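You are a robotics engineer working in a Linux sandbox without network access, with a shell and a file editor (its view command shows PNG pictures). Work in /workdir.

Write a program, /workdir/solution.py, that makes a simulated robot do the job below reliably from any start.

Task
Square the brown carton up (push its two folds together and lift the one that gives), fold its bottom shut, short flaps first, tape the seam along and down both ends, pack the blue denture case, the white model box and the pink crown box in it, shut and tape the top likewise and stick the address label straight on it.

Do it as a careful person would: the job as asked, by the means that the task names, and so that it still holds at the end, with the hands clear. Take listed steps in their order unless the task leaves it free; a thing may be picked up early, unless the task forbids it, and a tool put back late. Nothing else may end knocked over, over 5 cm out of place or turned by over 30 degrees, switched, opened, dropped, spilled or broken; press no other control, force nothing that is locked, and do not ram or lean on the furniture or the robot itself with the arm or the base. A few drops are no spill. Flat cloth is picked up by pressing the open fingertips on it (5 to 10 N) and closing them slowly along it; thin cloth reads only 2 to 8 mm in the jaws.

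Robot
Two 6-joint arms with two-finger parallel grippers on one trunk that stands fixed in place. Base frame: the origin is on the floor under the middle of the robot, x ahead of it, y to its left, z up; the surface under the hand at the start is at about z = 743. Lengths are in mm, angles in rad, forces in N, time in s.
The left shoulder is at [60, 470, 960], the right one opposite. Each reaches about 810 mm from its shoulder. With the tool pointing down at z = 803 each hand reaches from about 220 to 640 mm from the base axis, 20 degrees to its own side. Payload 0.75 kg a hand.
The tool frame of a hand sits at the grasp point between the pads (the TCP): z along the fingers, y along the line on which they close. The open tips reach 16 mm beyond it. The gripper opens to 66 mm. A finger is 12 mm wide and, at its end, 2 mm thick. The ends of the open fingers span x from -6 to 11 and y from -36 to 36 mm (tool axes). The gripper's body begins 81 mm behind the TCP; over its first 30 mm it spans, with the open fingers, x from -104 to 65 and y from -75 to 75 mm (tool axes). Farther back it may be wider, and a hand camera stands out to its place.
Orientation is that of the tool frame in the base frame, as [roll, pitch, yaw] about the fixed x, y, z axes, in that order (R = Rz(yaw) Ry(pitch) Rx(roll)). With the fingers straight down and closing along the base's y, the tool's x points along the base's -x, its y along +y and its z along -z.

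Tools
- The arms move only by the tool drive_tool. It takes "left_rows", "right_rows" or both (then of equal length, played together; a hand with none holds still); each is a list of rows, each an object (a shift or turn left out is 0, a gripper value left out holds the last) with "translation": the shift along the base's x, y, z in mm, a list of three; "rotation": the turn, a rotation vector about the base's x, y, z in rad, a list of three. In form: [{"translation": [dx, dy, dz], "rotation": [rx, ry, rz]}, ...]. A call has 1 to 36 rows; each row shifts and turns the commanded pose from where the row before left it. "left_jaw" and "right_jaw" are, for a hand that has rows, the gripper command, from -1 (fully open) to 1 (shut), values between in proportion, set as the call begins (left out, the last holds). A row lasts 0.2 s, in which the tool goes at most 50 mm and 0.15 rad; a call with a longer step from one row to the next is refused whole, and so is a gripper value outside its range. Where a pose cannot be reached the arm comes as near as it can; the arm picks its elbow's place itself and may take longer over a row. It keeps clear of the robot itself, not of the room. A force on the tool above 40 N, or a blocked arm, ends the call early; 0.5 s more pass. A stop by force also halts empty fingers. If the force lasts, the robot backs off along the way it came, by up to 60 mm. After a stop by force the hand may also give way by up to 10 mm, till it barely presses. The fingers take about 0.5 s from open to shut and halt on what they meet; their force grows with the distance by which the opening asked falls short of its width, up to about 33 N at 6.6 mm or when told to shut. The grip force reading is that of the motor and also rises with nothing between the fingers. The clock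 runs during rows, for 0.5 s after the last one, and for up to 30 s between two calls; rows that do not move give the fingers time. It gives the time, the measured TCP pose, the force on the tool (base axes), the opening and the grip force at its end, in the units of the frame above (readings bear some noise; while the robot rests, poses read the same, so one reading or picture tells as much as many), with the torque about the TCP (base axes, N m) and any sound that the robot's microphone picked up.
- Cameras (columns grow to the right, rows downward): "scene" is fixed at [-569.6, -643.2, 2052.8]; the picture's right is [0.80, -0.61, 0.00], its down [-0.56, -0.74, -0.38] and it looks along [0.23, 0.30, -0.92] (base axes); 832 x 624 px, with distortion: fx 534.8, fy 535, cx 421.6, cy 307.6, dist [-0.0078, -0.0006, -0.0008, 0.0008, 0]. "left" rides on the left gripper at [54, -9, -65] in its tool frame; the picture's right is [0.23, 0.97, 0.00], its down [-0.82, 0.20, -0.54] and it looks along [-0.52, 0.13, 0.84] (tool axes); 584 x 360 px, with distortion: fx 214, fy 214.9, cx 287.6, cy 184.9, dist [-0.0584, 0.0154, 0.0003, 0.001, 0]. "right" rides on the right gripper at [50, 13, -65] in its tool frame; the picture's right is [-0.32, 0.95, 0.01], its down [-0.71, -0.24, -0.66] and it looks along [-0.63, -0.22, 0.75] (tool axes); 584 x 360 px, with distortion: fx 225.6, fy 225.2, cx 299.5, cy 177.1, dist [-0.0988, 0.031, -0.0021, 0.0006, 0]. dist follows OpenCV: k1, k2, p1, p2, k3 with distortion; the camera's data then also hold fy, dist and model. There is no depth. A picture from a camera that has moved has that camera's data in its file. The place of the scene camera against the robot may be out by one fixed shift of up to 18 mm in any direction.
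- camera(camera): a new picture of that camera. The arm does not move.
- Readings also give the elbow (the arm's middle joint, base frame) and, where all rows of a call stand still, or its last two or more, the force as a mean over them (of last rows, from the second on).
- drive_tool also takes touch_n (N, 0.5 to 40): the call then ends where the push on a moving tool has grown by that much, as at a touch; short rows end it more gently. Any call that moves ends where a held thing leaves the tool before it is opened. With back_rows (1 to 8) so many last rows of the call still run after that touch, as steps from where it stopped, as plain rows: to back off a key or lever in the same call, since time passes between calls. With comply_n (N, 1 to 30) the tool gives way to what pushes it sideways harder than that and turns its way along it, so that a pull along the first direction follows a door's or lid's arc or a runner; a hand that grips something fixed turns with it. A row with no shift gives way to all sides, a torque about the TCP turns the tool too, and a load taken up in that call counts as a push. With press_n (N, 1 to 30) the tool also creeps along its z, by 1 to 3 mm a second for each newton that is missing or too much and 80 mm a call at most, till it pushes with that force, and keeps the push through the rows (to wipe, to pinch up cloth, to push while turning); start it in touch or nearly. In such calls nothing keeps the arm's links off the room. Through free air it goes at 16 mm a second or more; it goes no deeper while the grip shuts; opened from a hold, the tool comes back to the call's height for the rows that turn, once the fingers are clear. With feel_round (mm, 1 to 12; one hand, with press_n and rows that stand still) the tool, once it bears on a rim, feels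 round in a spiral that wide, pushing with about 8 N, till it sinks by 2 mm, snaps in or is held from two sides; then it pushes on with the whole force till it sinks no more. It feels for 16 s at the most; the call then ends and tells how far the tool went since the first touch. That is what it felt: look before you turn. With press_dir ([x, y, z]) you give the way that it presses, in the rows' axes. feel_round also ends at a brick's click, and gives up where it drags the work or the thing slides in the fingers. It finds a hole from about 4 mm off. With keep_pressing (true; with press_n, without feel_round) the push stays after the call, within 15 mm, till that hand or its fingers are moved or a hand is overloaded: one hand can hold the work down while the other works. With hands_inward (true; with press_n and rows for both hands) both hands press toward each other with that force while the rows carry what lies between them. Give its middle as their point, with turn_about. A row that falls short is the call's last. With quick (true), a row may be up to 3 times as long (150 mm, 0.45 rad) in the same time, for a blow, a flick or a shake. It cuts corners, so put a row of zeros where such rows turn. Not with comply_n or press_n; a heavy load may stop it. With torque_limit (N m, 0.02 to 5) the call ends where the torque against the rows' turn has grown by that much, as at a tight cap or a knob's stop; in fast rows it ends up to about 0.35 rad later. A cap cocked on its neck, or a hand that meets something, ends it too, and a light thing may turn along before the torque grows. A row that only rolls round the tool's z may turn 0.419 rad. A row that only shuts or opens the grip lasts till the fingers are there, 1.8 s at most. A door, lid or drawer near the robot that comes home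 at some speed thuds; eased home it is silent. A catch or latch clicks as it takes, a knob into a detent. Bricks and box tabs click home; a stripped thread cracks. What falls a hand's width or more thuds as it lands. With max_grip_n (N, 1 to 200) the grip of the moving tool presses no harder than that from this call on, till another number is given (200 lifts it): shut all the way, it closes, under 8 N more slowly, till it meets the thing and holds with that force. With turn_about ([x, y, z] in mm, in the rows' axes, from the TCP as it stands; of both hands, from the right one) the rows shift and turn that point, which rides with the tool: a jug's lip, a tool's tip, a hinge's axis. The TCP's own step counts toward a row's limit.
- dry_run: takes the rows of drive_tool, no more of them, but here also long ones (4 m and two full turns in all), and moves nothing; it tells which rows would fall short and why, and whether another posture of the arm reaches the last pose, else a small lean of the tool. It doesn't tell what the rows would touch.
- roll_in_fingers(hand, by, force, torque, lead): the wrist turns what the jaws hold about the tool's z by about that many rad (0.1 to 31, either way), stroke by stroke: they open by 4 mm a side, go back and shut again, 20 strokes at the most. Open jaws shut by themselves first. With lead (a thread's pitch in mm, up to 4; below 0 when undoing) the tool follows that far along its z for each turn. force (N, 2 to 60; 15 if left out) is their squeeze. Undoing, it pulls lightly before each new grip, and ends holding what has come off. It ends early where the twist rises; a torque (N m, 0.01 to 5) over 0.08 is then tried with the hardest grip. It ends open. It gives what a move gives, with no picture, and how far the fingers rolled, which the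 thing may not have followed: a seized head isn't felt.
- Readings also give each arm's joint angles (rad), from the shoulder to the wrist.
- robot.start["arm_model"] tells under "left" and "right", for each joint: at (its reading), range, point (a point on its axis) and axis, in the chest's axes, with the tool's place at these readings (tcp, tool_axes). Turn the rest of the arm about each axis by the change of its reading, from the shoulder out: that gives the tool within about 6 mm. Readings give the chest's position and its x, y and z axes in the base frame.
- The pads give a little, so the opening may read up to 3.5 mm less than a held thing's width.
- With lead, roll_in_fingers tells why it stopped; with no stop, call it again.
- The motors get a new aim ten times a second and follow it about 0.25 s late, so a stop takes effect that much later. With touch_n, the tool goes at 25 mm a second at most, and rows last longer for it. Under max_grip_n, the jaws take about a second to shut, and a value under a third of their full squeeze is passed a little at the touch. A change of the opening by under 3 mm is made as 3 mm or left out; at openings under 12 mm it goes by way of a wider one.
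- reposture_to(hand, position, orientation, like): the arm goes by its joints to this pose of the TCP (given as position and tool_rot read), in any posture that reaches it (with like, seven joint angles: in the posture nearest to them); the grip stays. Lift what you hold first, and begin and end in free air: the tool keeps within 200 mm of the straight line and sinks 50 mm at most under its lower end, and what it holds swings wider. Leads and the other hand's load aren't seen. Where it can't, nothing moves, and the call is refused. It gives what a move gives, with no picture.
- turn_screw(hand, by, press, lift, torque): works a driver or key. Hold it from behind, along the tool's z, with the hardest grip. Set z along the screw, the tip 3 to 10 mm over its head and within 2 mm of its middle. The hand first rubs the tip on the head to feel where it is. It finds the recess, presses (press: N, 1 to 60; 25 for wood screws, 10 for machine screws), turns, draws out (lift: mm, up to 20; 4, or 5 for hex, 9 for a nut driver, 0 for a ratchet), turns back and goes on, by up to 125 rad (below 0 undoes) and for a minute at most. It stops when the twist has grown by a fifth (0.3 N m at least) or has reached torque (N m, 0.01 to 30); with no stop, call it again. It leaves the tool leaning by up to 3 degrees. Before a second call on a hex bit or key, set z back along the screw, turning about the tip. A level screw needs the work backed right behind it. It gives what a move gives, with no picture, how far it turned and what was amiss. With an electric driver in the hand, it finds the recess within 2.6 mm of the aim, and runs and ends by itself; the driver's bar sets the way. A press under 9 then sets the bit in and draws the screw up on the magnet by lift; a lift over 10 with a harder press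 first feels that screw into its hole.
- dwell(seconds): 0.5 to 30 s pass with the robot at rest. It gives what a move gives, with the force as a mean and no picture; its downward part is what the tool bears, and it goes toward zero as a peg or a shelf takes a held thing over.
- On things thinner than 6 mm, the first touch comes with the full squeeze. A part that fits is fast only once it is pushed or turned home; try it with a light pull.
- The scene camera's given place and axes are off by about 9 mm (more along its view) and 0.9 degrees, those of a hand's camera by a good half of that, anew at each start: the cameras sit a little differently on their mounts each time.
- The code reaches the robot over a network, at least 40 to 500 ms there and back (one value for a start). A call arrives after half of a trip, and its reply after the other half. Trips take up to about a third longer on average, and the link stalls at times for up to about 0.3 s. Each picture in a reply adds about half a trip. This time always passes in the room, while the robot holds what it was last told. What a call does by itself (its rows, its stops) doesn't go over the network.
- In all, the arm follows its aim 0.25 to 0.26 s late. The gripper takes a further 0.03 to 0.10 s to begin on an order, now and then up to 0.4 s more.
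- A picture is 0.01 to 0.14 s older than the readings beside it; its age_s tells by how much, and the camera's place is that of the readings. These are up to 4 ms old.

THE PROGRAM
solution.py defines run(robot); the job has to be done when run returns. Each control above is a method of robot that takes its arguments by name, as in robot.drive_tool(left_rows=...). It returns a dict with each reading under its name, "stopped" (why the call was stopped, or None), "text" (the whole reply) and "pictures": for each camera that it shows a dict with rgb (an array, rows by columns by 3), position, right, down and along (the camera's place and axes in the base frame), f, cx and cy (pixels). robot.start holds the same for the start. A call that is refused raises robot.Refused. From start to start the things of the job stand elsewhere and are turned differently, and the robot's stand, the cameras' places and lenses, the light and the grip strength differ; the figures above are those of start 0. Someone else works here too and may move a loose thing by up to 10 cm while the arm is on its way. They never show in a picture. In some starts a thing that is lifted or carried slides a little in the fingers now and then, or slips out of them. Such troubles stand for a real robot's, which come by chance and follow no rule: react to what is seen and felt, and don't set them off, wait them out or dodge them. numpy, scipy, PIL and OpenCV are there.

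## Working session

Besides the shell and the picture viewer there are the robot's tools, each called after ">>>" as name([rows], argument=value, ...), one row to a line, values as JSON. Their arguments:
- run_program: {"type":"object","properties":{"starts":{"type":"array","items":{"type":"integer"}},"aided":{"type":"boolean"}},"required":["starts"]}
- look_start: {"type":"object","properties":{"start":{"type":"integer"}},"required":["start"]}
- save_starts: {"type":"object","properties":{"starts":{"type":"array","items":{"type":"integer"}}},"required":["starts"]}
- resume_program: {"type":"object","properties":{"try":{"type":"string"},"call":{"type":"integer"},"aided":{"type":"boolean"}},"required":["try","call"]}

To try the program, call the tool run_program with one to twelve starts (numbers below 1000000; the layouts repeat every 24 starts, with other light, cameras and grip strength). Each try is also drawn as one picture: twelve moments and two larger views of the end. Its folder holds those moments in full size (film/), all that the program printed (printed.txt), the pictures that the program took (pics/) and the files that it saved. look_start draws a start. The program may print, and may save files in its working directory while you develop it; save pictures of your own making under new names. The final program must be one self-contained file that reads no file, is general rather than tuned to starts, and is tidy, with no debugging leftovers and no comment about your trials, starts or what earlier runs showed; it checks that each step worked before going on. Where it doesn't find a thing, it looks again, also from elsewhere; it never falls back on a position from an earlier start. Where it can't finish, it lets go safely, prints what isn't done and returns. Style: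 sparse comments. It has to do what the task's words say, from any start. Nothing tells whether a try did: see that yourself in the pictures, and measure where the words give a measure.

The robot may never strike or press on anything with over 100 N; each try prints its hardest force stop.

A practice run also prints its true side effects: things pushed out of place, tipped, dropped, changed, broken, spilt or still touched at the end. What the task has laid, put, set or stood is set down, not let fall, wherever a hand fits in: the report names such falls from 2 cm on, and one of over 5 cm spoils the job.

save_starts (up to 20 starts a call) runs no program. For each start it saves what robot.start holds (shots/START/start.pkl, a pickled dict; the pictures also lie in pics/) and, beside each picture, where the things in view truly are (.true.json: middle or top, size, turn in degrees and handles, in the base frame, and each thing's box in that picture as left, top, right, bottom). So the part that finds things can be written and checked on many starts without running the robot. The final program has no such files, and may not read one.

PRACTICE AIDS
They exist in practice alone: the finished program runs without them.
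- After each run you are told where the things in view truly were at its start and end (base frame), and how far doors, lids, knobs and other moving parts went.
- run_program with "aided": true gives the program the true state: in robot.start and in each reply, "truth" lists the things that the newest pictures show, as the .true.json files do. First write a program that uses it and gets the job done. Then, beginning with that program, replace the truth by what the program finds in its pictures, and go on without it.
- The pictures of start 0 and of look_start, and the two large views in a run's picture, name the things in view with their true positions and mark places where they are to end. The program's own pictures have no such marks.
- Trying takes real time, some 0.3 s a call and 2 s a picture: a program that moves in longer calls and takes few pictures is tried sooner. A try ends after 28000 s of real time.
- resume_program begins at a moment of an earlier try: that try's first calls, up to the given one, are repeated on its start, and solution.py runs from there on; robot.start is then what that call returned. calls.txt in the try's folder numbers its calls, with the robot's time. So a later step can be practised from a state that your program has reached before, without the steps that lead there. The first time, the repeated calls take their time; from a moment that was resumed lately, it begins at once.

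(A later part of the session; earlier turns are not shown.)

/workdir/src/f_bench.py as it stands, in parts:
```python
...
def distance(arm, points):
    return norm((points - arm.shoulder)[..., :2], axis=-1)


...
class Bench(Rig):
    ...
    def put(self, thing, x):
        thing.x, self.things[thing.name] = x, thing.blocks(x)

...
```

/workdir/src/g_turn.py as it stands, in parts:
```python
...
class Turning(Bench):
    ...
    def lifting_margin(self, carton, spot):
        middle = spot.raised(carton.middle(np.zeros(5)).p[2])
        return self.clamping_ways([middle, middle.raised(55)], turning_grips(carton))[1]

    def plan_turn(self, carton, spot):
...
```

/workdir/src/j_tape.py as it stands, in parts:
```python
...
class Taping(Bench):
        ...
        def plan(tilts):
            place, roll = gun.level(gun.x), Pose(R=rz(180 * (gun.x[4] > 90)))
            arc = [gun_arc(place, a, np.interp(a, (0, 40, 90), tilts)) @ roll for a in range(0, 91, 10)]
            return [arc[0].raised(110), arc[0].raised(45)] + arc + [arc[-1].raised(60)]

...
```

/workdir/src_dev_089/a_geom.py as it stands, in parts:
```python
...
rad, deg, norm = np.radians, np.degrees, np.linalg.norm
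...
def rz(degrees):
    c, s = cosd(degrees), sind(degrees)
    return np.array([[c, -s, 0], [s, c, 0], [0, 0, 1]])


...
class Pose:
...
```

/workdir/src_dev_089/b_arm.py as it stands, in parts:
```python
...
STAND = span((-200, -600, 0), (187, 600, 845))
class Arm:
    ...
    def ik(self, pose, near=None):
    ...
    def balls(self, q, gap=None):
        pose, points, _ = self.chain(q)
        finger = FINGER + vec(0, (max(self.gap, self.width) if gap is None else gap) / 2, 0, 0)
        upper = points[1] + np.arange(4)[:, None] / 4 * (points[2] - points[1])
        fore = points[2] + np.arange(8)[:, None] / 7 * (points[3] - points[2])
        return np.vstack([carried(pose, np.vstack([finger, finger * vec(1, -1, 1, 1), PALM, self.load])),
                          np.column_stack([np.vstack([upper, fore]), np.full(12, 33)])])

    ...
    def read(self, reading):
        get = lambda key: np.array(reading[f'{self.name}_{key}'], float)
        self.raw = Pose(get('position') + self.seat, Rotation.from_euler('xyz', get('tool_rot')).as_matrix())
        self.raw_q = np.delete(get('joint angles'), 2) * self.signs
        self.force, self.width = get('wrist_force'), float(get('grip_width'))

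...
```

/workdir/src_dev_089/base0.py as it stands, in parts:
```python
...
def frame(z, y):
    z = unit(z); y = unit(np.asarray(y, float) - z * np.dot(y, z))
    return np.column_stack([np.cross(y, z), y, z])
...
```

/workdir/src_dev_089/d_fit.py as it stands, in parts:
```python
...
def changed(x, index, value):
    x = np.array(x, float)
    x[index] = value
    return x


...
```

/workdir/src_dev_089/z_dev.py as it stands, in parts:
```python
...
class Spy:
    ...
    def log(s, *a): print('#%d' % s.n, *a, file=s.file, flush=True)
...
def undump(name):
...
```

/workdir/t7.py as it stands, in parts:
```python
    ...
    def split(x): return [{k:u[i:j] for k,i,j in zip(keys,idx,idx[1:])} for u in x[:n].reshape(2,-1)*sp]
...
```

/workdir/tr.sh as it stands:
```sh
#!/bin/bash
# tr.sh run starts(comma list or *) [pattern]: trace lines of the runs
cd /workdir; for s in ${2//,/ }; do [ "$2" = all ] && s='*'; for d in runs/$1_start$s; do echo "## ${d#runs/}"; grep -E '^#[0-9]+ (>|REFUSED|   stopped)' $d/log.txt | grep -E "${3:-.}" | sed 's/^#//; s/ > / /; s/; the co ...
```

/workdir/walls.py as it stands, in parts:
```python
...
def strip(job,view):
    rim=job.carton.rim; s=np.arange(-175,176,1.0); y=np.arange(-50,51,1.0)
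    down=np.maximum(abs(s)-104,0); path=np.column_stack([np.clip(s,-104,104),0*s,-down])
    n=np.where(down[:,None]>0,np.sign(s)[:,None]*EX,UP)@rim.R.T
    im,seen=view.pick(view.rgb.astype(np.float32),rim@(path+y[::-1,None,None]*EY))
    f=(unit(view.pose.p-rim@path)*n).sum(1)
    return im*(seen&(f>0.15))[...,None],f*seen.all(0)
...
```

>>> run_program(starts=[103,107,111], aided=true)

```text
start 103: the program ran to its end; ended at 358 s after 199 calls; force stops 0; side effects: none; picture: runs/091_start103/film.png
truly, at the start (base frame, mm): brown carton middle [402.0, -115.0, 735.0], turned -105.0 degrees; blue denture case middle [335.0, 83.0, 753.0], turned 64.0 degrees; brown carton inside top [364.0, -105.0, 806.0], turned -105.0 degrees; white model box middle [427.0, 72.0, 755.0], turned -81.0 degrees; pink crown box middle [499.0, 15.0, 745.0], turned 44.0 degrees; address label middle [605.0, 56.0, 808.0], turned -91.0 degrees; brown carton back wall middle [365.0, -250.0, 743.0], turned to 178.0 degrees (shut 90.0, open 0.0); brown carton back top flap middle [443.0, -272.0, 743.0], turned to 0.0 degrees (shut 90.0, open 0.0); brown carton back bottom flap middle [286.0, -229.0, 743.0], turned to 0.0 degrees (shut 90.0, open 0.0); brown carton left wall middle [410.0, -86.0, 741.0], turned to 2.0 degrees (shut 90.0, open 0.0); brown carton front top flap middle [480.0, -137.0, 735.0], turned to 0.0 degrees (shut 90.0, open 0.0); brown carton front bottom flap middle [324.0, -94.0, 735.0], turned to 0.0 degrees (shut 90.0, open 0.0); brown carton left top flap middle [485.0, -107.0, 741.0], turned to 0.0 degrees (shut 90.0, open 0.0); red tape gun middle [354.0, -439.0, 762.0], turned -27.0 degrees; brown carton left bottom flap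 middle [335.0, -66.0, 741.0], turned to 0.0 degrees (shut 90.0, open 0.0); brass thumb nut middle [606.0, 359.0, 857.0], turned -157.0 degrees
truly, at the end (base frame, mm): brown carton middle [308.0, -131.0, 849.0], turned -84.0 degrees; blue denture case middle [335.0, 83.0, 753.0], turned 64.0 degrees; brown carton inside top [379.0, -124.0, 889.0], turned -84.0 degrees; white model box middle [427.0, 72.0, 755.0], turned -81.0 degrees; pink crown box middle [499.0, 15.0, 745.0], turned 44.0 degrees; address label middle [605.0, 56.0, 808.0], turned -91.0 degrees; brown carton left bottom flap middle [368.0, -23.0, 927.0], turned to 0.0 degrees (shut 90.0, open 0.0); brown carton front bottom flap middle [308.0, -131.0, 931.0], turned to 0.0 degrees (shut 90.0, open 0.0); brown carton right bottom flap middle [390.0, -225.0, 927.0], turned to -0.0 degrees (shut 90.0, open 0.0); brown carton left wall middle [368.0, -23.0, 849.0], turned to 89.7 degrees (shut 90.0, open 0.0); brown carton back bottom flap middle [451.0, -116.0, 931.0], turned to 0.0 degrees (shut 90.0, open 0.0); brown carton right wall middle [390.0, -225.0, 849.0], turned to 89.7 degrees (shut 90.0, open 0.0); brown carton back wall middle [451.0, -116.0, 849.0], turned to 90.3 degrees (shut 90.0, open 0.0); brown carton left top flap middle [368.0, -23.0, 772.0], turned to 0.0 degrees (shut 90.0, open 0.0); brown carton right top flap middle [390.0, -225.0, 772.0], turned to -0.0 degrees (shut 90.0, open 0.0); brown carton front top flap middle [308.0, -131.0, 768.0], turned to 0.1 degrees (shut 90.0, open 0.0)
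truly, parts that move: brown carton back wall turns from 90 (shut) to 0 (open) degrees: 178 at the start, 45 to 178 on the way, 90.3 at the end; brown carton back top flap turns from 90 (shut) to 0 (open) degrees: 0 at the start, 0 to 0.8 on the way, 0.8 at the end; brown carton back bottom flap turns from 90 (shut) to 0 (open) degrees: 0 at the start, 0 to 0 on the way, 0 at the end; brown carton left wall turns from 90 (shut) to 0 (open) degrees: 2 at the start, 2 to 135 on the way, 89.7 at the end; brown carton front top flap turns from 90 (shut) to 0 (open) degrees: 0 at the start, 0 to 0.1 on the way, 0.1 at the end; brown carton front bottom flap turns from 90 (shut) to 0 (open) degrees: 0 at the start, 0 to 0 on the way, 0 at the end; brown carton left top flap turns from 90 (shut) to 0 (open) degrees: 0 at the start, 0 to 0 on the way, 0 at the end; brown carton left bottom flap turns from 90 (shut) to 0 (open) degrees: 0 at the start, 0 to 0 on the way, 0 at the end

start 107: the program ran to its end; ended at 449 s after 227 calls; force stops 0; side effects: none; picture: runs/091_start107/film.png
truly, at the start (base frame, mm): brown carton middle [361.0, -178.0, 747.0], turned -36.0 degrees; blue denture case middle [324.0, 50.0, 764.0], turned -115.0 degrees; brown carton inside top [338.0, -210.0, 819.0], turned -36.0 degrees; white model box middle [457.0, -37.0, 766.0], turned -96.0 degrees; pink crown box middle [394.0, 22.0, 757.0], turned -102.0 degrees; address label middle [596.0, -44.0, 820.0], turned -100.0 degrees; brown carton back bottom flap middle [426.0, -326.0, 756.0], turned to 0.0 degrees (shut 90.0, open 0.0); brown carton back wall middle [474.0, -260.0, 756.0], turned to 178.0 degrees (shut 90.0, open 0.0); brown carton right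 bottom flap middle [453.0, -341.0, 749.0], turned to -0.0 degrees (shut 90.0, open 0.0); brown carton back top flap middle [522.0, -195.0, 756.0], turned to 0.0 degrees (shut 90.0, open 0.0); brown carton front bottom flap middle [313.0, -244.0, 747.0], turned to 0.0 degrees (shut 90.0, open 0.0); brown carton left bottom flap middle [291.0, -223.0, 753.0], turned to 0.0 degrees (shut 90.0, open 0.0); brown carton left wall middle [337.0, -161.0, 753.0], turned to 2.0 degrees (shut 90.0, open 0.0); brown carton front top flap middle [409.0, -112.0, 747.0], turned to 0.0 degrees (shut 90.0, open 0.0); brown carton left top flap middle [382.0, -98.0, 753.0], turned to 0.0 degrees (shut 90.0, open 0.0); red tape gun middle [350.0, -521.0, 774.0], turned 1.0 degrees
truly, at the end (base frame, mm): brown carton middle [265.0, -146.0, 862.0], turned -83.0 degrees; brown carton inside top [336.0, -138.0, 901.0], turned -83.0 degrees; white model box middle [461.0, -36.0, 766.0], turned -92.0 degrees; pink crown box middle [394.0, 22.0, 757.0], turned -102.0 degrees; address label middle [596.0, -44.0, 820.0], turned -100.0 degrees; brown carton left bottom flap middle [324.0, -37.0, 939.0], turned to 0.0 degrees (shut 90.0, open 0.0); brown carton front bottom flap middle [265.0, -146.0, 943.0], turned to 0.0 degrees (shut 90.0, open 0.0); brown carton right bottom flap middle [349.0, -239.0, 939.0], turned to -0.0 degrees (shut 90.0, open 0.0); brown carton left wall middle [324.0, -37.0, 862.0], turned to 89.4 degrees (shut 90.0, open 0.0); brown carton back bottom flap middle [408.0, -130.0, 943.0], turned to 0.2 degrees (shut 90.0, open 0.0); brown carton right wall middle [349.0, -239.0, 862.0], turned to 89.4 degrees (shut 90.0, open 0.0); brown carton back wall middle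 [408.0, -130.0, 862.0], turned to 90.6 degrees (shut 90.0, open 0.0); brown carton left top flap middle [324.0, -37.0, 784.0], turned to 0.0 degrees (shut 90.0, open 0.0); brown carton right top flap middle [349.0, -239.0, 784.0], turned to -0.0 degrees (shut 90.0, open 0.0); brown carton front top flap middle [265.0, -146.0, 780.0], turned to 0.0 degrees (shut 90.0, open 0.0); brown carton back top flap middle [408.0, -130.0, 780.0], turned to 0.0 degrees (shut 90.0, open 0.0)
truly, parts that move: brown carton back bottom flap turns from 90 (shut) to 0 (open) degrees: 0 at the start, 0 to 0.2 on the way, 0.2 at the end; brown carton back wall turns from 90 (shut) to 0 (open) degrees: 178 at the start, 45 to 178 on the way, 90.6 at the end; brown carton right bottom flap turns from 90 (shut) to 0 (open) degrees: -0 at the start, -0 to -0 on the way, -0 at the end; brown carton back top flap turns from 90 (shut) to 0 (open) degrees: 0 at the start, 0 to 0 on the way, 0 at the end; brown carton front bottom flap turns from 90 (shut) to 0 (open) degrees: 0 at the start, 0 to 0 on the way, 0 at the end; brown carton left bottom flap turns from 90 (shut) to 0 (open) degrees: 0 at the start, 0 to 0 on the way, 0 at the end; brown carton left wall turns from 90 (shut) to 0 (open) degrees: 2 at the start, 2 to 135 on the way, 89.4 at the end; brown carton front top flap turns from 90 (shut) to 0 (open) degrees: 0 at the start, 0 to 0 on the way, 0 at the end

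start 111: the program ran to its end; ended at 382 s after 200 calls; force stops 0; side effects: none; picture: runs/091_start111/film.png
truly, at the start (base frame, mm): blue denture case middle [344.0, 216.0, 749.0], turned -64.0 degrees; brown carton inside top [336.0, -3.0, 804.0], turned -69.0 degrees; white model box middle [245.0, 269.0, 753.0], turned 13.0 degrees; pink crown box middle [466.0, 278.0, 743.0], turned -89.0 degrees; address label middle [588.0, 300.0, 805.0], turned -80.0 degrees; brass thumb nut middle [425.0, 576.0, 843.0], turned -84.0 degrees; new pink lower denture middle [378.0, 449.0, 740.0], turned -129.0 degrees; articulator top plate middle [388.0, 621.0, 839.0], turned -84.0 degrees; blue upper cast middle [367.0, 619.0, 821.0], turned -84.0 degrees; pink upper denture middle [362.0, 618.0, 796.0], turned -84.0 degrees; brown carton left bottom flap middle [290.0, 12.0, 738.0], turned to 0.0 degrees (shut 90.0, open 0.0); cracked brown lower denture middle [362.0, 618.0, 778.0], turned -84.0 degrees; brass thumb nut middle [415.0, 673.0, 843.0], turned -84.0 degrees; brown carton front bottom flap middle [297.0, -18.0, 732.0], turned to 0.0 degrees (shut 90.0, open 0.0); brown carton left wall middle [362.0, 40.0, 738.0], turned to 2.0 degrees (shut 90.0, open 0.0); articulator frame middle [378.0, 620.0, 789.0], turned -84.0 degrees
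truly, at the end (base frame, mm): brown carton middle [306.0, -112.0, 847.0], turned -77.0 degrees; brown carton inside top [376.0, -96.0, 886.0], turned -77.0 degrees; white model box middle [245.0, 269.0, 753.0], turned 13.0 degrees; pink crown box middle [466.0, 278.0, 743.0], turned -89.0 degrees; address label middle [588.0, 300.0, 805.0], turned -80.0 degrees; brown carton left bottom flap middle [354.0, 1.0, 924.0], turned to 0.0 degrees (shut 90.0, open 0.0); brown carton front bottom flap middle [306.0, -112.0, 928.0], turned to 0.0 degrees (shut 90.0, open 0.0); brown carton right bottom flap middle [398.0, -198.0, 924.0], turned to -0.0 degrees (shut 90.0, open 0.0); brown carton left wall middle [354.0, 1.0, 847.0], turned to 87.7 degrees (shut 90.0, open 0.0); brown carton back bottom flap middle [447.0, -86.0, 928.0], turned to 0.0 degrees (shut 90.0, open 0.0); brown carton right wall middle [399.0, -198.0, 847.0], turned to 87.7 degrees (shut 90.0, open 0.0); brown carton back wall middle [447.0, -86.0, 847.0], turned to 92.3 degrees (shut 90.0, open 0.0); brown carton left top flap middle [354.0, 1.0, 769.0], turned to 0.0 degrees (shut 90.0, open 0.0); brown carton front top flap middle [306.0, -112.0, 765.0], turned to 0.8 degrees (shut 90.0, open 0.0); brown carton right top flap middle [398.0, -198.0, 769.0], turned to -0.0 degrees (shut 90.0, open 0.0); brown carton back top flap middle [447.0, -86.0, 765.0], turned to 0.1 degrees (shut 90.0, open 0.0)
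truly, parts that move: brown carton left bottom flap turns from 90 (shut) to 0 (open) degrees: 0 at the start, 0 to 0 on the way, 0 at the end; brown carton front bottom flap turns from 90 (shut) to 0 (open) degrees: 0 at the start, 0 to 0 on the way, 0 at the end; brown carton left wall turns from 90 (shut) to 0 (open) degrees: 2 at the start, 2 to 135 on the way, 87.7 at the end; brown carton left top flap turns from 90 (shut) to 0 (open) degrees: 0 at the start, 0 to 0 on the way, 0 at the end; brown carton front top flap turns from 90 (shut) to 0 (open) degrees: 0 at the start, 0 to 0.8 on the way, 0.8 at the end; brown carton back bottom flap turns from 90 (shut) to 0 (open) degrees: 0 at the start, 0 to 0 on the way, 0 at the end; brown carton back wall turns from 90 (shut) to 0 (open) degrees: 178 at the start, 45 to 178 on the way, 92.3 at the end; brown carton back top flap turns from 90 (shut) to 0 (open) degrees: 0 at the start, 0 to 0.1 on the way, 0.1 at the end
```

```bash
cd /workdir && ./tr.sh 091 all | cut -c1-170; ls runs/091_start111; ls runs/090_start111/pics | tail -60 | grep png | tr '\n' ' '; cat runs/090_start111/pics/$(ls runs/090_start111/pics | grep json | tail -1) | tr -d ' \n' | cut -c1-900; cat env.py; cat lg.sh
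```

```text
## 091_start103
120 == survey cpu 35
120 == clear_space cpu 36
125 c 388 -179 732 -105 88 0 0 0 0 0.82 C=[402, -115, 735] y-105 t0 lw=2
137 c 323 -185 733 -94 88 0 0 0 0 0.79 C=[324, -118, 735] y-94 t0 lw=2
169 c 323 -227 733 -94 10 0 0 0 0 0.65 C=[320, -216, 735] y-94 t0 lw=79
169 == square cpu 40
169 turn to [ 380. -120.] -83 11
199 c 384 -121 734 -84 -1 1 1 -0 1 0.71 C=[308, -131, 849] y-84 t90 lw=89
199 == stand_on_top cpu 50
## 091_start107
120 == survey cpu 35
120 == clear_space cpu 35
125 c 418 -221 748 -36 88 0 0 0 0 0.60 C=[361, -178, 747] y-36 t0 lw=2
140 c 375 -229 748 -62 88 0 0 0 0 0.70 lw=2
175 c 377 -234 747 -61 10 0 0 0 0 0.55 lw=80
175 == square cpu 40
175 turn to slide [ 320. -160.] -88 -20 39
196 c 315 -141 749 -89 20 0 0 0 0 0.51 C=[315, -115, 747] y-88 t0 lw=69
196 turn to [ 340. -140.] -83 14
227 c 337 -140 749 -83 1 0 0 -2 2 0.62 C=[265, -146, 862] y-83 t90 lw=89
227 == stand_on_top cpu 49
## 091_start111
120 == survey cpu 35
120 == clear_space cpu 36
125 c 402 -54 730 -68 88 0 0 0 0 0.66 C=[373, 12, 732] y-69 t0 lw=2
137 c 379 -65 730 -75 88 0 0 0 0 0.64 lw=2
170 c 396 -109 731 -75 9 0 0 0 0 0.56 C=[391, -97, 732] y-75 t0 lw=81
170 == square cpu 39
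170 turn to [ 380. -100.] -79 9
200 c 380 -101 731 -77 1 -0 0 2 1 0.70 C=[306, -112, 847] y-77 t90 lw=87
200 == stand_on_top cpu 49
120.pkl
170.pkl
200.pkl
calls.txt
film
film.png
log.txt
pics
printed.txt
solution.py
v125.pkl
v137.pkl
v170.pkl
v195.pkl
v200.pkl
views.pkl
109_right.png 113_right.png 116_right.png 120_right.png 123_right.png 129_right.png 133_right.png 138_right.png 142_right.png 145_right.png 150_left.png 151_right.png 164_left.png 165_right.png 192_left.png 193_right.png 210_left.png 211_right.png 227_left.png 228_right.png 245_left.png 246_right.png 262_left.png 263_right.png 279_left.png 280_right.png 296_left.png 297_right.png 313_left.png 314_right.png {"position":[258.4,-217.1,1068.8],"right":[-0.6005,0.7986,0.0399],"down":[0.5279,0.3586,0.77],"along":[0.6005,0.4835,-0.6369],"f":245.9,"cx":301.6,"cy":175.8,"fy":246.7,"dist":[-0.1197,0.0171,-0.0002,0.0011,0],"model":"radial","age_s":0.049}
import glob as _g
for _f in sorted(_g.glob('/workdir/src/[a-z]_*.py')): exec(compile(open(_f).read(),_f,'exec'))
def sheet(ims,cols,scale=1,out='/workdir/v/a.png'):
    ims=[cv2.resize(i,None,fx=scale,fy=scale,interpolation=cv2.INTER_AREA if scale<1 else cv2.INTER_CUBIC) for i in ims]
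    h=max(i.shape[0] for i in ims)+2; w=max(i.shape[1] for i in ims)+2
    M=np.zeros((h*((len(ims)-1)//cols+1),w*cols,3),np.uint8)
    for k,i in enumerate(ims): M[k//cols*h:k//cols*h+i.shape[0],k%cols*w:k%cols*w+i.shape[1]]=i
    cv2.imwrite(out,M[...,::-1])
#!/bin/bash
# lg.sh run start from to : log lines of these calls
awk -v a=$3 -v b=$4 '{n=substr($1,2)+0; if(n>=a&&n<=b) print substr($0,2,170)}' /workdir/runs/$1_start$2/log.txt
```

View /workdir/runs/090_start111/film.png

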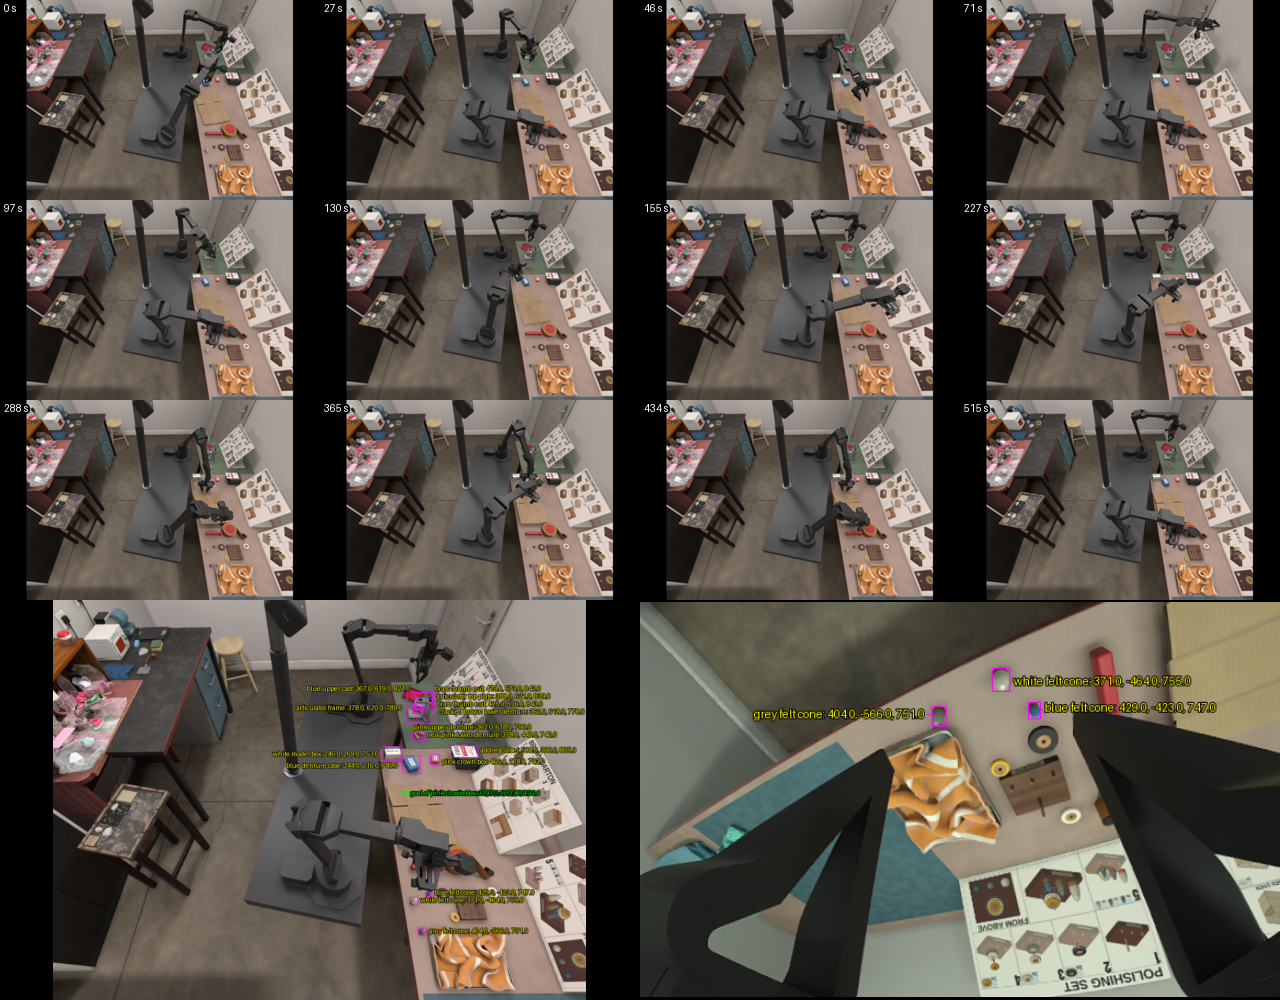

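```bash
cd /workdir && ./lg.sh 091 111 138 160; sed -n '138,180p' runs/090_start111/calls.txt | tr '\n' ';' | sed 's/ s drive_tool//g'; echo; python3 - <<'E'
import glob,re,numpy as np
out=[]
for f in sorted(glob.glob('runs/08[1-9]_*/log.txt')+glob.glob('runs/091_*/log.txt')):
    m=[0,0]
    for l in open(f):
        if ' unfold:' in l:
            for a,F in re.findall(r'([LR]) tip \S+ lag \S+ push \S+ F (\S+)',l):
                k=a=='R'; m[k]=max(m[k],np.linalg.norm(eval(F)))
    if m[0]: out.append((round(m[0]),round(m[1]),f[5:-8]))
print(len(out),sorted(out)[-12:], sorted(o[1] for o in out)[-8:])
E
```

```text
138 unfold:1508 L tip -180,-1,72 lag -1,1,-0 push 0,0,0 F 2,1,2 w30
139 unfold:1508 R tip 181,-1,75 lag 0,1,2 push 0,0,0 F 0,-7,2 w30
140 unfold:1509 L tip -180,-1,20 lag -1,1,-0 push 0,0,0 F 2,0,2 w30 R tip 182,-1,21 lag -0,1,1 push 0,0,0 F 0,2,2 w30
141 unfold:1510 L tip -180,-0,19 lag -1,0,1 push 0,0,0 F 5,3,-4 w30 R tip 181,-1,20 lag 0,1,2 push 0,0,0 F 1,-6,1 w30
142 unfold:1510 R tip 180,0,21 lag 1,-0,1 push 0,0,0 F -0,-1,-4 w30
143 unfold:1510 R tip 181,1,23 lag 0,-1,-1 push 0,0,0 F -1,5,-3 w30
144 unfold:1511 L tip -185,-2,5 lag 3,2,-4 push 0,0,-4 F -16,-8,24 w29 R tip 183,-2,2 lag -1,2,-1 push 0,0,-4 F 1,-8,10 w30
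145 unfold:1515 L tip -185,-2,5 lag 3,2,-0 push 0,0,-4 F -3,-2,6 w30 R tip 182,-0,6 lag -1,0,-0 push 0,0,0 F -0,-1,-4 w30
146 unfold:1516 R tip 181,2,8 lag 0,-2,-2 push 0,0,0 F -0,-1,-3 w30
147 unfold:1516 R tip 182,2,8 lag -0,-1,-2 push 0,0,0 F 0,-3,4 w30
148 unfold:1516 R tip 182,1,6 lag -1,-1,-0 push 0,0,0 F 0,-4,2 w30
149 unfold:1517 L tip -176,1,5 lag 3,-1,0 push 1,0,-2 F -14,-4,11 w30 R tip 174,2,6 lag -1,-1,-0 push 0,0,0 F 2,-6,2 w30
150 unfold:1518 L tip -174,-2,5 lag 1,1,-0 push 17,0,-2 F -18,1,-1 w30 R tip 174,2,6 lag -1,-2,-0 push -15,-0,0 F 21,-0,1 w30
151 unfold:1519 R tip 172,3,28 lag 1,-3,-2 push -15,-0,0 F 19,5,-2 w30
152 unfold:1529 L tip -174,-3,5 lag -0,3,0 push 13,0,0 F -9,2,-3 w30 R tip 162,1,61 lag 1,-1,-2 push -13,-0,-2 F 18,-2,1 w30
153 unfold:1529 L tip -164,1,5 lag 4,-1,-0 push 9,0,0 F -22,-3,8 w30 R tip 158,-0,86 lag 4,1,-2 push -9,-0,-2 F 10,-1,-0 w30
154 unfold:1529 L tip -138,3,5 lag 4,-3,0 push 7,0,0 F -18,-3,10 w30 R tip 157,0,112 lag 6,-0,-3 push -7,-0,-2 F 7,-1,1 w30
155 unfold:1529 L tip -101,2,7 lag 2,-2,-0 push 4,0,0 F -14,-1,7 w30 R tip 161,-0,131 lag 7,0,-3 push -4,-0,-2 F 4,-1,0 w30
156 unfold:1529 L tip -53,2,8 lag -0,-1,-1 push 3,-0,0 F -9,-0,5 w30 R tip 162,-1,142 lag 5,1,-1 push -3,0,-2 F 2,-1,-2 w30
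157 unfold:1537 R tip 155,-1,142 lag 4,1,-1 push -2,-0,-10 F 2,-1,13 w30
158 unfold:1540 L tip -66,0,16 lag -2,-0,-0 push 0,0,0 F 7,2,-6 w40
159 unfold:1541 L tip -281,1,198 lag -2,-1,-1 push 0,0,0 F 4,4,-2 w40
160 unfold:1537 R tip 123,-1,139 lag 7,1,1 push -1,0,-9 F 0,-4,9 w30
138 263.0;139 267.3;140 268.4;141 269.3;142 270.2;143 272.6;144 273.7;145 274.6;146 275.5;147 276.4;148 278.1;149 279.6;150 281.3;151 283.0;152 284.5;153 286.0;154 286.9;155 288.4;156 290.0;157 293.3;158 294.2 s reposture_to;159 298.0;160 298.9 s reposture_to;161 300.1 s dwell;162 300.2 s camera;163 300.5 s camera;164 308.3;165 312.4;166 313.7;167 314.6;168 315.5;169 316.4;170 318.1;171 320.1;172 322.0;173 325.1;174 326.0 s reposture_to;175 329.9;176 330.8 s reposture_to;177 332.0 s dwell;178 332.1 s camera;179 332.4 s camera;180 336.4;
39 [(26, 21, '082_start25'), (26, 22, '082_start28'), (26, 22, '089_start72'), (27, 19, '089_start80'), (27, 25, '083_start46'), (28, 21, '089_start63'), (28, 22, '083_start63'), (28, 28, '082_start36'), (28, 28, '091_start103'), (30, 21, '091_start111'), (34, 25, '082_start46'), (35, 25, '083_start50')] [24, 25, 25, 25, 25, 27, 28, 28]
```

```bash
cd /workdir && export OMP_NUM_THREADS=1 && python3 - <<'E'
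import glob,re,numpy as np
L=[];R=[];fails=0
for f in sorted(glob.glob('runs/08[0-9]_*/log.txt')+glob.glob('runs/091_*/log.txt')):
    for l in open(f):
        if 'unfold failed' in l: print(f[5:-8],l.strip())
        if ' unfold:' in l and l.count('push 0,0,-4')==2:
            m=re.findall(r'([LR]) tip (\S+) lag (\S+) push \S+ F (\S+)',l)
            L.append((eval(m[0][2])[2],eval(m[0][3])[2])); R.append((eval(m[1][2])[2],eval(m[1][3])[2]))
print(sorted(L)); print(sorted(R))
E
python3 - <<'E'
exec(open('env.py').read())
job=undump('runs/091_start103/169.pkl')[0]
for x in ((323,-227,-94),(310,-246,-97),(314,-246,-97),(306,-246,-97)):
    job.put(job.carton,changed(job.carton.x,[0,1,3],x))
    here=frame(job.carton.x); print(x,'lifting',job.lifting_margin(job.carton,here))
    spot=Pose((380,-120,job.floor),rz(-83)); ways,m=job.plan_turn(job.carton,spot); print(m)
    for a,w in ways.items():
        tr=a.plan(w)[1]; q=a.ik(w[1],tr[0]); B=a.balls(q-a.offset,36); d=STAND.distance(B[:,:3]-a.seat)-B[:,3]; print(a.name,deg(q).round(),deg(a.offset).round(1),a.seat.round(),d.argmin(),d.min().round(),d[26:].round())
E
```

```text
080_start10 #238 > unfold failed 85 -17.6
080_start20 #152 > unfold failed 36 15.4
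080_start20 #176 > unfold failed 36 15.6
080_start20 #198 > unfold failed 36 15.8
080_start20 #233 > unfold failed 24 -53.1
080_start23 #152 > unfold failed 24 -64.7
082_start28 #152 > unfold failed 24 -64.0
082_start28 #175 > unfold failed 24 -58.7
082_start36 #153 > unfold failed 24 -46.0
082_start36 #176 > unfold failed 24 -43.3
082_start46 #164 > unfold failed 24 -61.1
082_start46 #199 > unfold failed 24 -58.2
082_start46 #233 > unfold failed 24 -55.6
082_start46 #267 > unfold failed 24 -53.0
082_start46 #302 > unfold failed 24 -52.3
082_start46 #336 > unfold failed 24 -26.3
082_start47 #152 > unfold failed 24 -65.9
082_start47 #175 > unfold failed 24 -57.4
083_start46 #164 > unfold failed 24 -62.3
083_start46 #197 > unfold failed 24 -57.3
083_start50 #149 > unfold failed 24 -62.3
083_start69 #152 > unfold failed 24 -59.4
083_start69 #187 > unfold failed 24 -57.5
089_start46 #162 > unfold failed 24 -59.7
089_start46 #198 > unfold failed 24 -57.2
089_start47 #152 > unfold failed 24 -68.0
089_start74 #151 > unfold failed 24 -64.6
089_start75 #168 > unfold failed 24 -51.2
[(-5, 15), (-5, 25), (-4, 14), (-4, 14), (-4, 16), (-4, 16), (-4, 18), (-4, 18), (-4, 18), (-4, 19), (-4, 20), (-4, 20), (-4, 20), (-4, 20), (-4, 21), (-4, 21), (-4, 22), (-4, 23), (-4, 24), (-4, 24), (-4, 24), (-4, 24), (-4, 29), (-3, 11), (-3, 12), (-3, 14), (-3, 14), (-3, 16), (-3, 16), (-3, 16), (-3, 17), (-3, 17), (-3, 18), (-3, 18), (-3, 18), (-3, 19), (-3, 21), (-3, 21), (-3, 23), (-2, 11), (-2, 11), (-2, 12), (-2, 12), (-2, 12), (-2, 12), (-2, 13), (-2, 13), (-2, 13), (-2, 14), (-2, 14), (-2, 14), (-2, 14), (-2, 14), (-2, 14), (-2, 14), (-2, 15), (-2, 15), (-2, 15), (-2, 16), (-2, 16), (-2, 16), (-2, 16), (-2, 17), (-2, 17), (-2, 18), (-2, 18), (-2, 18), (-2, 18), (-2, 18), (-2, 19), (-2, 20),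 (-2, 21), (-1, 12), (-1, 14), (-1, 14), (-1, 15), (-1, 16), (-1, 21)]
[(-4, 15), (-4, 15), (-4, 17), (-4, 20), (-4, 20), (-3, 10), (-3, 12), (-3, 12), (-3, 13), (-3, 15), (-3, 16), (-3, 17), (-3, 17), (-3, 18), (-3, 18), (-3, 19), (-3, 20), (-3, 21), (-3, 22), (-3, 23), (-3, 24), (-3, 28), (-2, 11), (-2, 12), (-2, 13), (-2, 13), (-2, 13), (-2, 13), (-2, 13), (-2, 14), (-2, 14), (-2, 14), (-2, 15), (-2, 15), (-2, 15), (-2, 17), (-2, 17), (-2, 18), (-2, 18), (-2, 18), (-2, 18), (-2, 18), (-2, 19), (-2, 20), (-2, 20), (-2, 20), (-2, 21), (-2, 21), (-2, 23), (-1, 9), (-1, 10), (-1, 10), (-1, 12), (-1, 12), (-1, 13), (-1, 14), (-1, 14), (-1, 14), (-1, 15), (-1, 16), (-1, 16), (-1, 16), (-1, 16), (-1, 16), (-1, 17), (-1, 17), (-1, 17), (-1, 17), (-1, 18), (-1, 18), (-1, 19), (-1, 20), (-1, 21), (-1, 21), (-1, 25), (-1, 26), (0, 10), (0, 14)]
(323, -227, -94) lifting 17.80582480773606
10.635843588211035
left [-59.  46.  96.  34. -45.  26.] [ 0.2  0.1  0.   0.7  0.1 -0.3] [ 0. -0.  2.] 14 50.0 [124. 166. 207. 249. 216. 184. 154. 126. 102.  85.  78.]
right [ -25.   29.  150. -100.  -79.  -45.] [-0.2 -0.2 -0.4  1.7 -0.9 -1.7] [-0.  0. -2.] 18 14.0 [141. 199. 258. 320. 278. 236. 194. 153. 112.  74.  41.]
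(310, -246, -97) lifting -1.2900775380164902
-4.530171153482877
left [-59.  48.  91.  39. -44.  22.] [ 0.2  0.1  0.   0.7  0.1 -0.3] [ 0. -0.  2.] 14 48.0 [121. 161. 200. 240. 208. 178. 149. 123. 101.  87.  81.]
right [ -34.   33.  155. -102.  -80.  -68.] [-0.2 -0.2 -0.4  1.7 -0.9 -1.7] [-0.  0. -2.] 18 -4.0 [137. 191. 246. 305. 262. 219. 176. 134.  91.  49.   7.]
(314, -246, -97) lifting 2.1684117425422684
-1.7888731979270105
left [-59.  48.  91.  39. -44.  21.] [ 0.2  0.1  0.   0.7  0.1 -0.3] [ 0. -0.  2.] 14 52.0 [121. 160. 199. 239. 207. 177. 149. 124. 103.  89.  85.]
right [ -34.   33.  154. -102.  -81.  -68.] [-0.2 -0.2 -0.4  1.7 -0.9 -1.7] [-0.  0. -2.] 18 -0.0 [137. 192. 247. 305. 262. 220. 177. 135.  92.  50.   9.]
(306, -246, -97) lifting -4.501915740219019
-6.518052392919753
left [-60.  48.  92.  38. -44.  22.] [ 0.2  0.1  0.   0.7  0.1 -0.3] [ 0. -0.  2.] 14 44.0 [122. 161. 201. 241. 209. 178. 149. 122. 100.  84.  78.]
right [ -35.   33.  155. -103.  -80.  -69.] [-0.2 -0.2 -0.4  1.7 -0.9 -1.7] [-0.  0. -2.] 18 -8.0 [137. 191. 246. 304. 261. 218. 176. 133.  90.  48.   6.]
```

```bash
cd /workdir && export OMP_NUM_THREADS=1 && python3 - <<'E'
import glob,re,numpy as np
rows=[]
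for f in sorted(glob.glob('runs/08[2-9]_*/log.txt')+glob.glob('runs/091_*/log.txt')):
    ls=[l for l in open(f) if 'unfold' in l]
    P=lambda l:{a:(eval(t),eval(g),eval(F)) for a,t,g,F in re.findall(r'([LR]) tip (\S+) lag (\S+) push \S+ F (\S+)',l)}
    for i,l in enumerate(ls):
        if l.count('push 0,0,-4')==2: touch=P(l)
        if 'push 17,' in l:
            b,p,r,n=P(ls[i-1]),P(l),P(ls[i+1]),P(ls[i+2]); bad='failed' in ls[i+3]
            rows.append((bad,f[5:-8].replace('start',''),'L z',touch['L'][0][2],b['L'][0][2],p['L'][0][2],'x',b['L'][0][0],p['L'][0][0],n['L'][0][0],'| R z',touch['R'][0][2],b['R'][0][2],p['R'][0][2],'x',b['R'][0][0],p['R'][0][0],r['R'][0][0],n['R'][0][0]))
for r in rows:
    if r[0]: print(*r[1:])
print('ok')
for r in [r for r in rows if not r[0] and r[1][4:] in '28 36 46 47 50 69 74 75'.split()]: print(*r[1:])
print(len(rows))
E
```

```text
082_28 L z 3 3 3 x -180 -176 -148 | R z 3 10 10 x 174 173 124 124
082_28 L z 3 3 3 x -176 -174 -156 | R z 3 10 9 x 175 175 121 122
082_36 L z 4 4 3 x -175 -174 -153 | R z 1 7 7 x 175 175 144 138
082_36 L z 3 3 4 x -175 -175 -161 | R z 1 8 7 x 175 175 138 133
082_46 L z 5 10 18 x -172 -127 -139 | R z 2 5 13 x 175 140 139 137
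082_46 L z 5 9 10 x -173 -172 -141 | R z 3 8 7 x 175 175 140 137
082_46 L z 6 9 18 x -173 -133 -143 | R z 2 5 14 x 175 142 141 139
082_46 L z 6 9 18 x -173 -142 -150 | R z 2 9 16 x 176 136 137 134
082_46 L z 6 9 18 x -173 -143 -151 | R z 2 6 13 x 176 137 136 134
082_46 L z 6 9 10 x -173 -172 -159 | R z 2 3 3 x 175 176 175 154
082_47 L z 3 3 4 x -174 -173 -143 | R z 2 8 8 x 175 176 130 127
082_47 L z 4 4 4 x -174 -173 -155 | R z 2 8 7 x 175 175 125 125
083_46 L z 5 8 17 x -173 -129 -139 | R z 2 6 14 x 174 138 136 135
083_46 L z 5 5 6 x -174 -174 -143 | R z 2 8 7 x 175 175 139 135
083_50 L z 4 4 4 x -175 -173 -150 | R z 5 11 10 x 175 176 125 124
083_69 L z 5 5 5 x -175 -174 -148 | R z 3 8 8 x 175 174 131 129
083_69 L z 5 5 5 x -175 -175 -149 | R z 3 9 9 x 174 174 132 131
089_46 L z 5 9 17 x -173 -129 -140 | R z 2 7 14 x 175 140 139 137
089_46 L z 5 9 16 x -174 -130 -141 | R z 2 8 16 x 174 140 139 138
089_47 L z 3 6 15 x -173 -130 -141 | R z 2 8 11 x 176 130 130 127
089_74 L z 4 4 4 x -176 -173 -151 | R z 4 11 11 x 174 176 120 121
089_75 L z 3 3 3 x -177 -174 -150 | R z 3 10 10 x 175 175 141 135
ok
082_28 L z 3 3 3 x -176 -174 -174 | R z 3 6 6 x 174 175 174 163
082_36 L z 4 4 5 x -175 -175 -175 | R z 2 5 4 x 175 175 173 162
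082_46 L z 6 6 7 x -176 -174 -174 | R z 2 8 6 x 174 175 173 162
082_47 L z 3 3 4 x -175 -174 -174 | R z 2 4 3 x 175 175 173 162
083_28 L z 3 4 3 x -178 -174 -173 | R z 4 9 8 x 174 175 174 163
083_46 L z 5 6 6 x -175 -174 -174 | R z 2 6 5 x 174 175 173 163
083_47 L z 4 4 4 x -175 -172 -172 | R z 3 7 7 x 175 177 175 164
083_50 L z 4 4 4 x -182 -175 -175 | R z 5 10 10 x 174 174 172 161
083_69 L z 5 5 5 x -179 -175 -174 | R z 3 6 6 x 175 174 173 163
089_46 L z 5 6 6 x -174 -173 -173 | R z 2 5 5 x 175 175 175 165
089_47 L z 3 3 3 x -176 -172 -173 | R z 2 8 7 x 174 176 174 163
089_74 L z 3 4 4 x -173 -173 -173 | R z 4 11 11 x 176 176 174 163
089_75 L z 3 3 3 x -178 -176 -176 | R z 3 9 8 x 175 172 170 160
61
```

```bash
cd /workdir && export OMP_NUM_THREADS=1 && cat > t19.py <<'E'
import glob,re,sys,collections
rel=collections.defaultdict(lambda:[0,0]); ab=collections.defaultdict(lambda:[0,0]); LF=[]
for f in sorted(sum((glob.glob(f'runs/{p}_*/log.txt') for p in sys.argv[1:]),[])):
    ls=[l for l in open(f) if 'unfold' in l or 'set_at_folds' in l]
    P=lambda l:{a:(eval(t),eval(g),eval(F)) for a,t,g,F in re.findall(r'([LR]) tip (\S+) lag (\S+) push \S+ F (\S+)',l)}
    for i,l in enumerate(ls):
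        if l.count('push 0,0,-4')==2: touch=P(l)
        if 'push 17,' in l and len(ls)>i+4:
            b=P(l); bad='failed' in ls[i+3]+ls[i+4]; LF.append(max(round(sum(v*v for v in P(k)['L'][2])**.5) for k in ls[i+2:i+7] if 'L' in P(k)))
            if b['L'][0][2]-touch['L'][0][2]>2: print('left high',f[5:-8],bad); continue
            rel[b['R'][0][2]-touch['R'][0][2]][bad]+=1; ab[b['R'][0][2]][bad]+=1
print('rel',sorted(rel.items())); print('abs',sorted(ab.items())); print('left force in rise',sorted(LF)[-12:])
E
python3 t19.py '07[6-9]' '08?' 091 | tail -4; ./lg.sh 089 46 153 162
```

```text
left high 089_start47 True
rel [(0, [1, 0]), (1, [3, 3]), (2, [7, 0]), (3, [12, 0]), (4, [28, 0]), (5, [10, 4]), (6, [0, 5]), (7, [1, 3])]
abs [(2, [1, 0]), (3, [2, 0]), (4, [4, 0]), (5, [8, 3]), (6, [16, 0]), (7, [17, 4]), (8, [10, 2]), (9, [2, 2]), (10, [1, 3]), (11, [1, 1])]
left force in rise [25, 26, 26, 26, 27, 27, 28, 28, 29, 37, 38, 39]
153 unfold:1509 L tip -181,-2,17 lag -0,1,3 push 0,0,0 F 1,0,3 w30 R tip 181,1,22 lag -0,-1,0 push 0,0,0 F 3,-5,2 w30
154 unfold:1509 L tip -182,0,18 lag 1,-0,1 push 0,0,0 F 3,4,-5 w30
155 unfold:1509 L tip -182,-1,20 lag 0,1,-1 push 0,0,0 F 3,3,-3 w30
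156 unfold:1510 L tip -182,-2,5 lag 1,2,-4 push 0,0,-4 F -7,-10,16 w30 R tip 183,1,2 lag -1,-1,-1 push 0,0,-4 F 7,-8,17 w28
157 unfold:1514 L tip -182,-2,6 lag 1,2,-0 push 0,0,-4 F 0,1,0 w29 R tip 182,1,6 lag -1,-1,1 push 0,0,0 F 1,-2,-5 w30
158 unfold:1515 R tip 182,-0,7 lag -0,0,-0 push 0,0,0 F -3,5,-5 w30
159 unfold:1516 L tip -173,2,9 lag 0,-2,-3 push 1,0,-2 F -6,-6,7 w30 R tip 175,-0,7 lag -2,0,0 push 0,0,0 F 4,-4,2 w30
160 unfold:1517 L tip -129,-28,17 lag -44,28,-11 push 17,0,-2 F -2,-2,-2 w30 R tip 140,-21,14 lag 33,21,-7 push -15,0,0 F 0,-1,-3 w30
161 unfold:1518 R tip 139,-21,34 lag 34,21,-7 push -15,0,0 F -2,2,-5 w30
162 unfold:1528 L tip -140,-18,16 lag -34,18,-10 push 13,-0,0 F 6,5,-2 w30 R tip 137,-18,63 lag 25,18,-4 push -13,0,-2 F 0,-1,-4 w30
162 > unfold failed 24 -59.7
```

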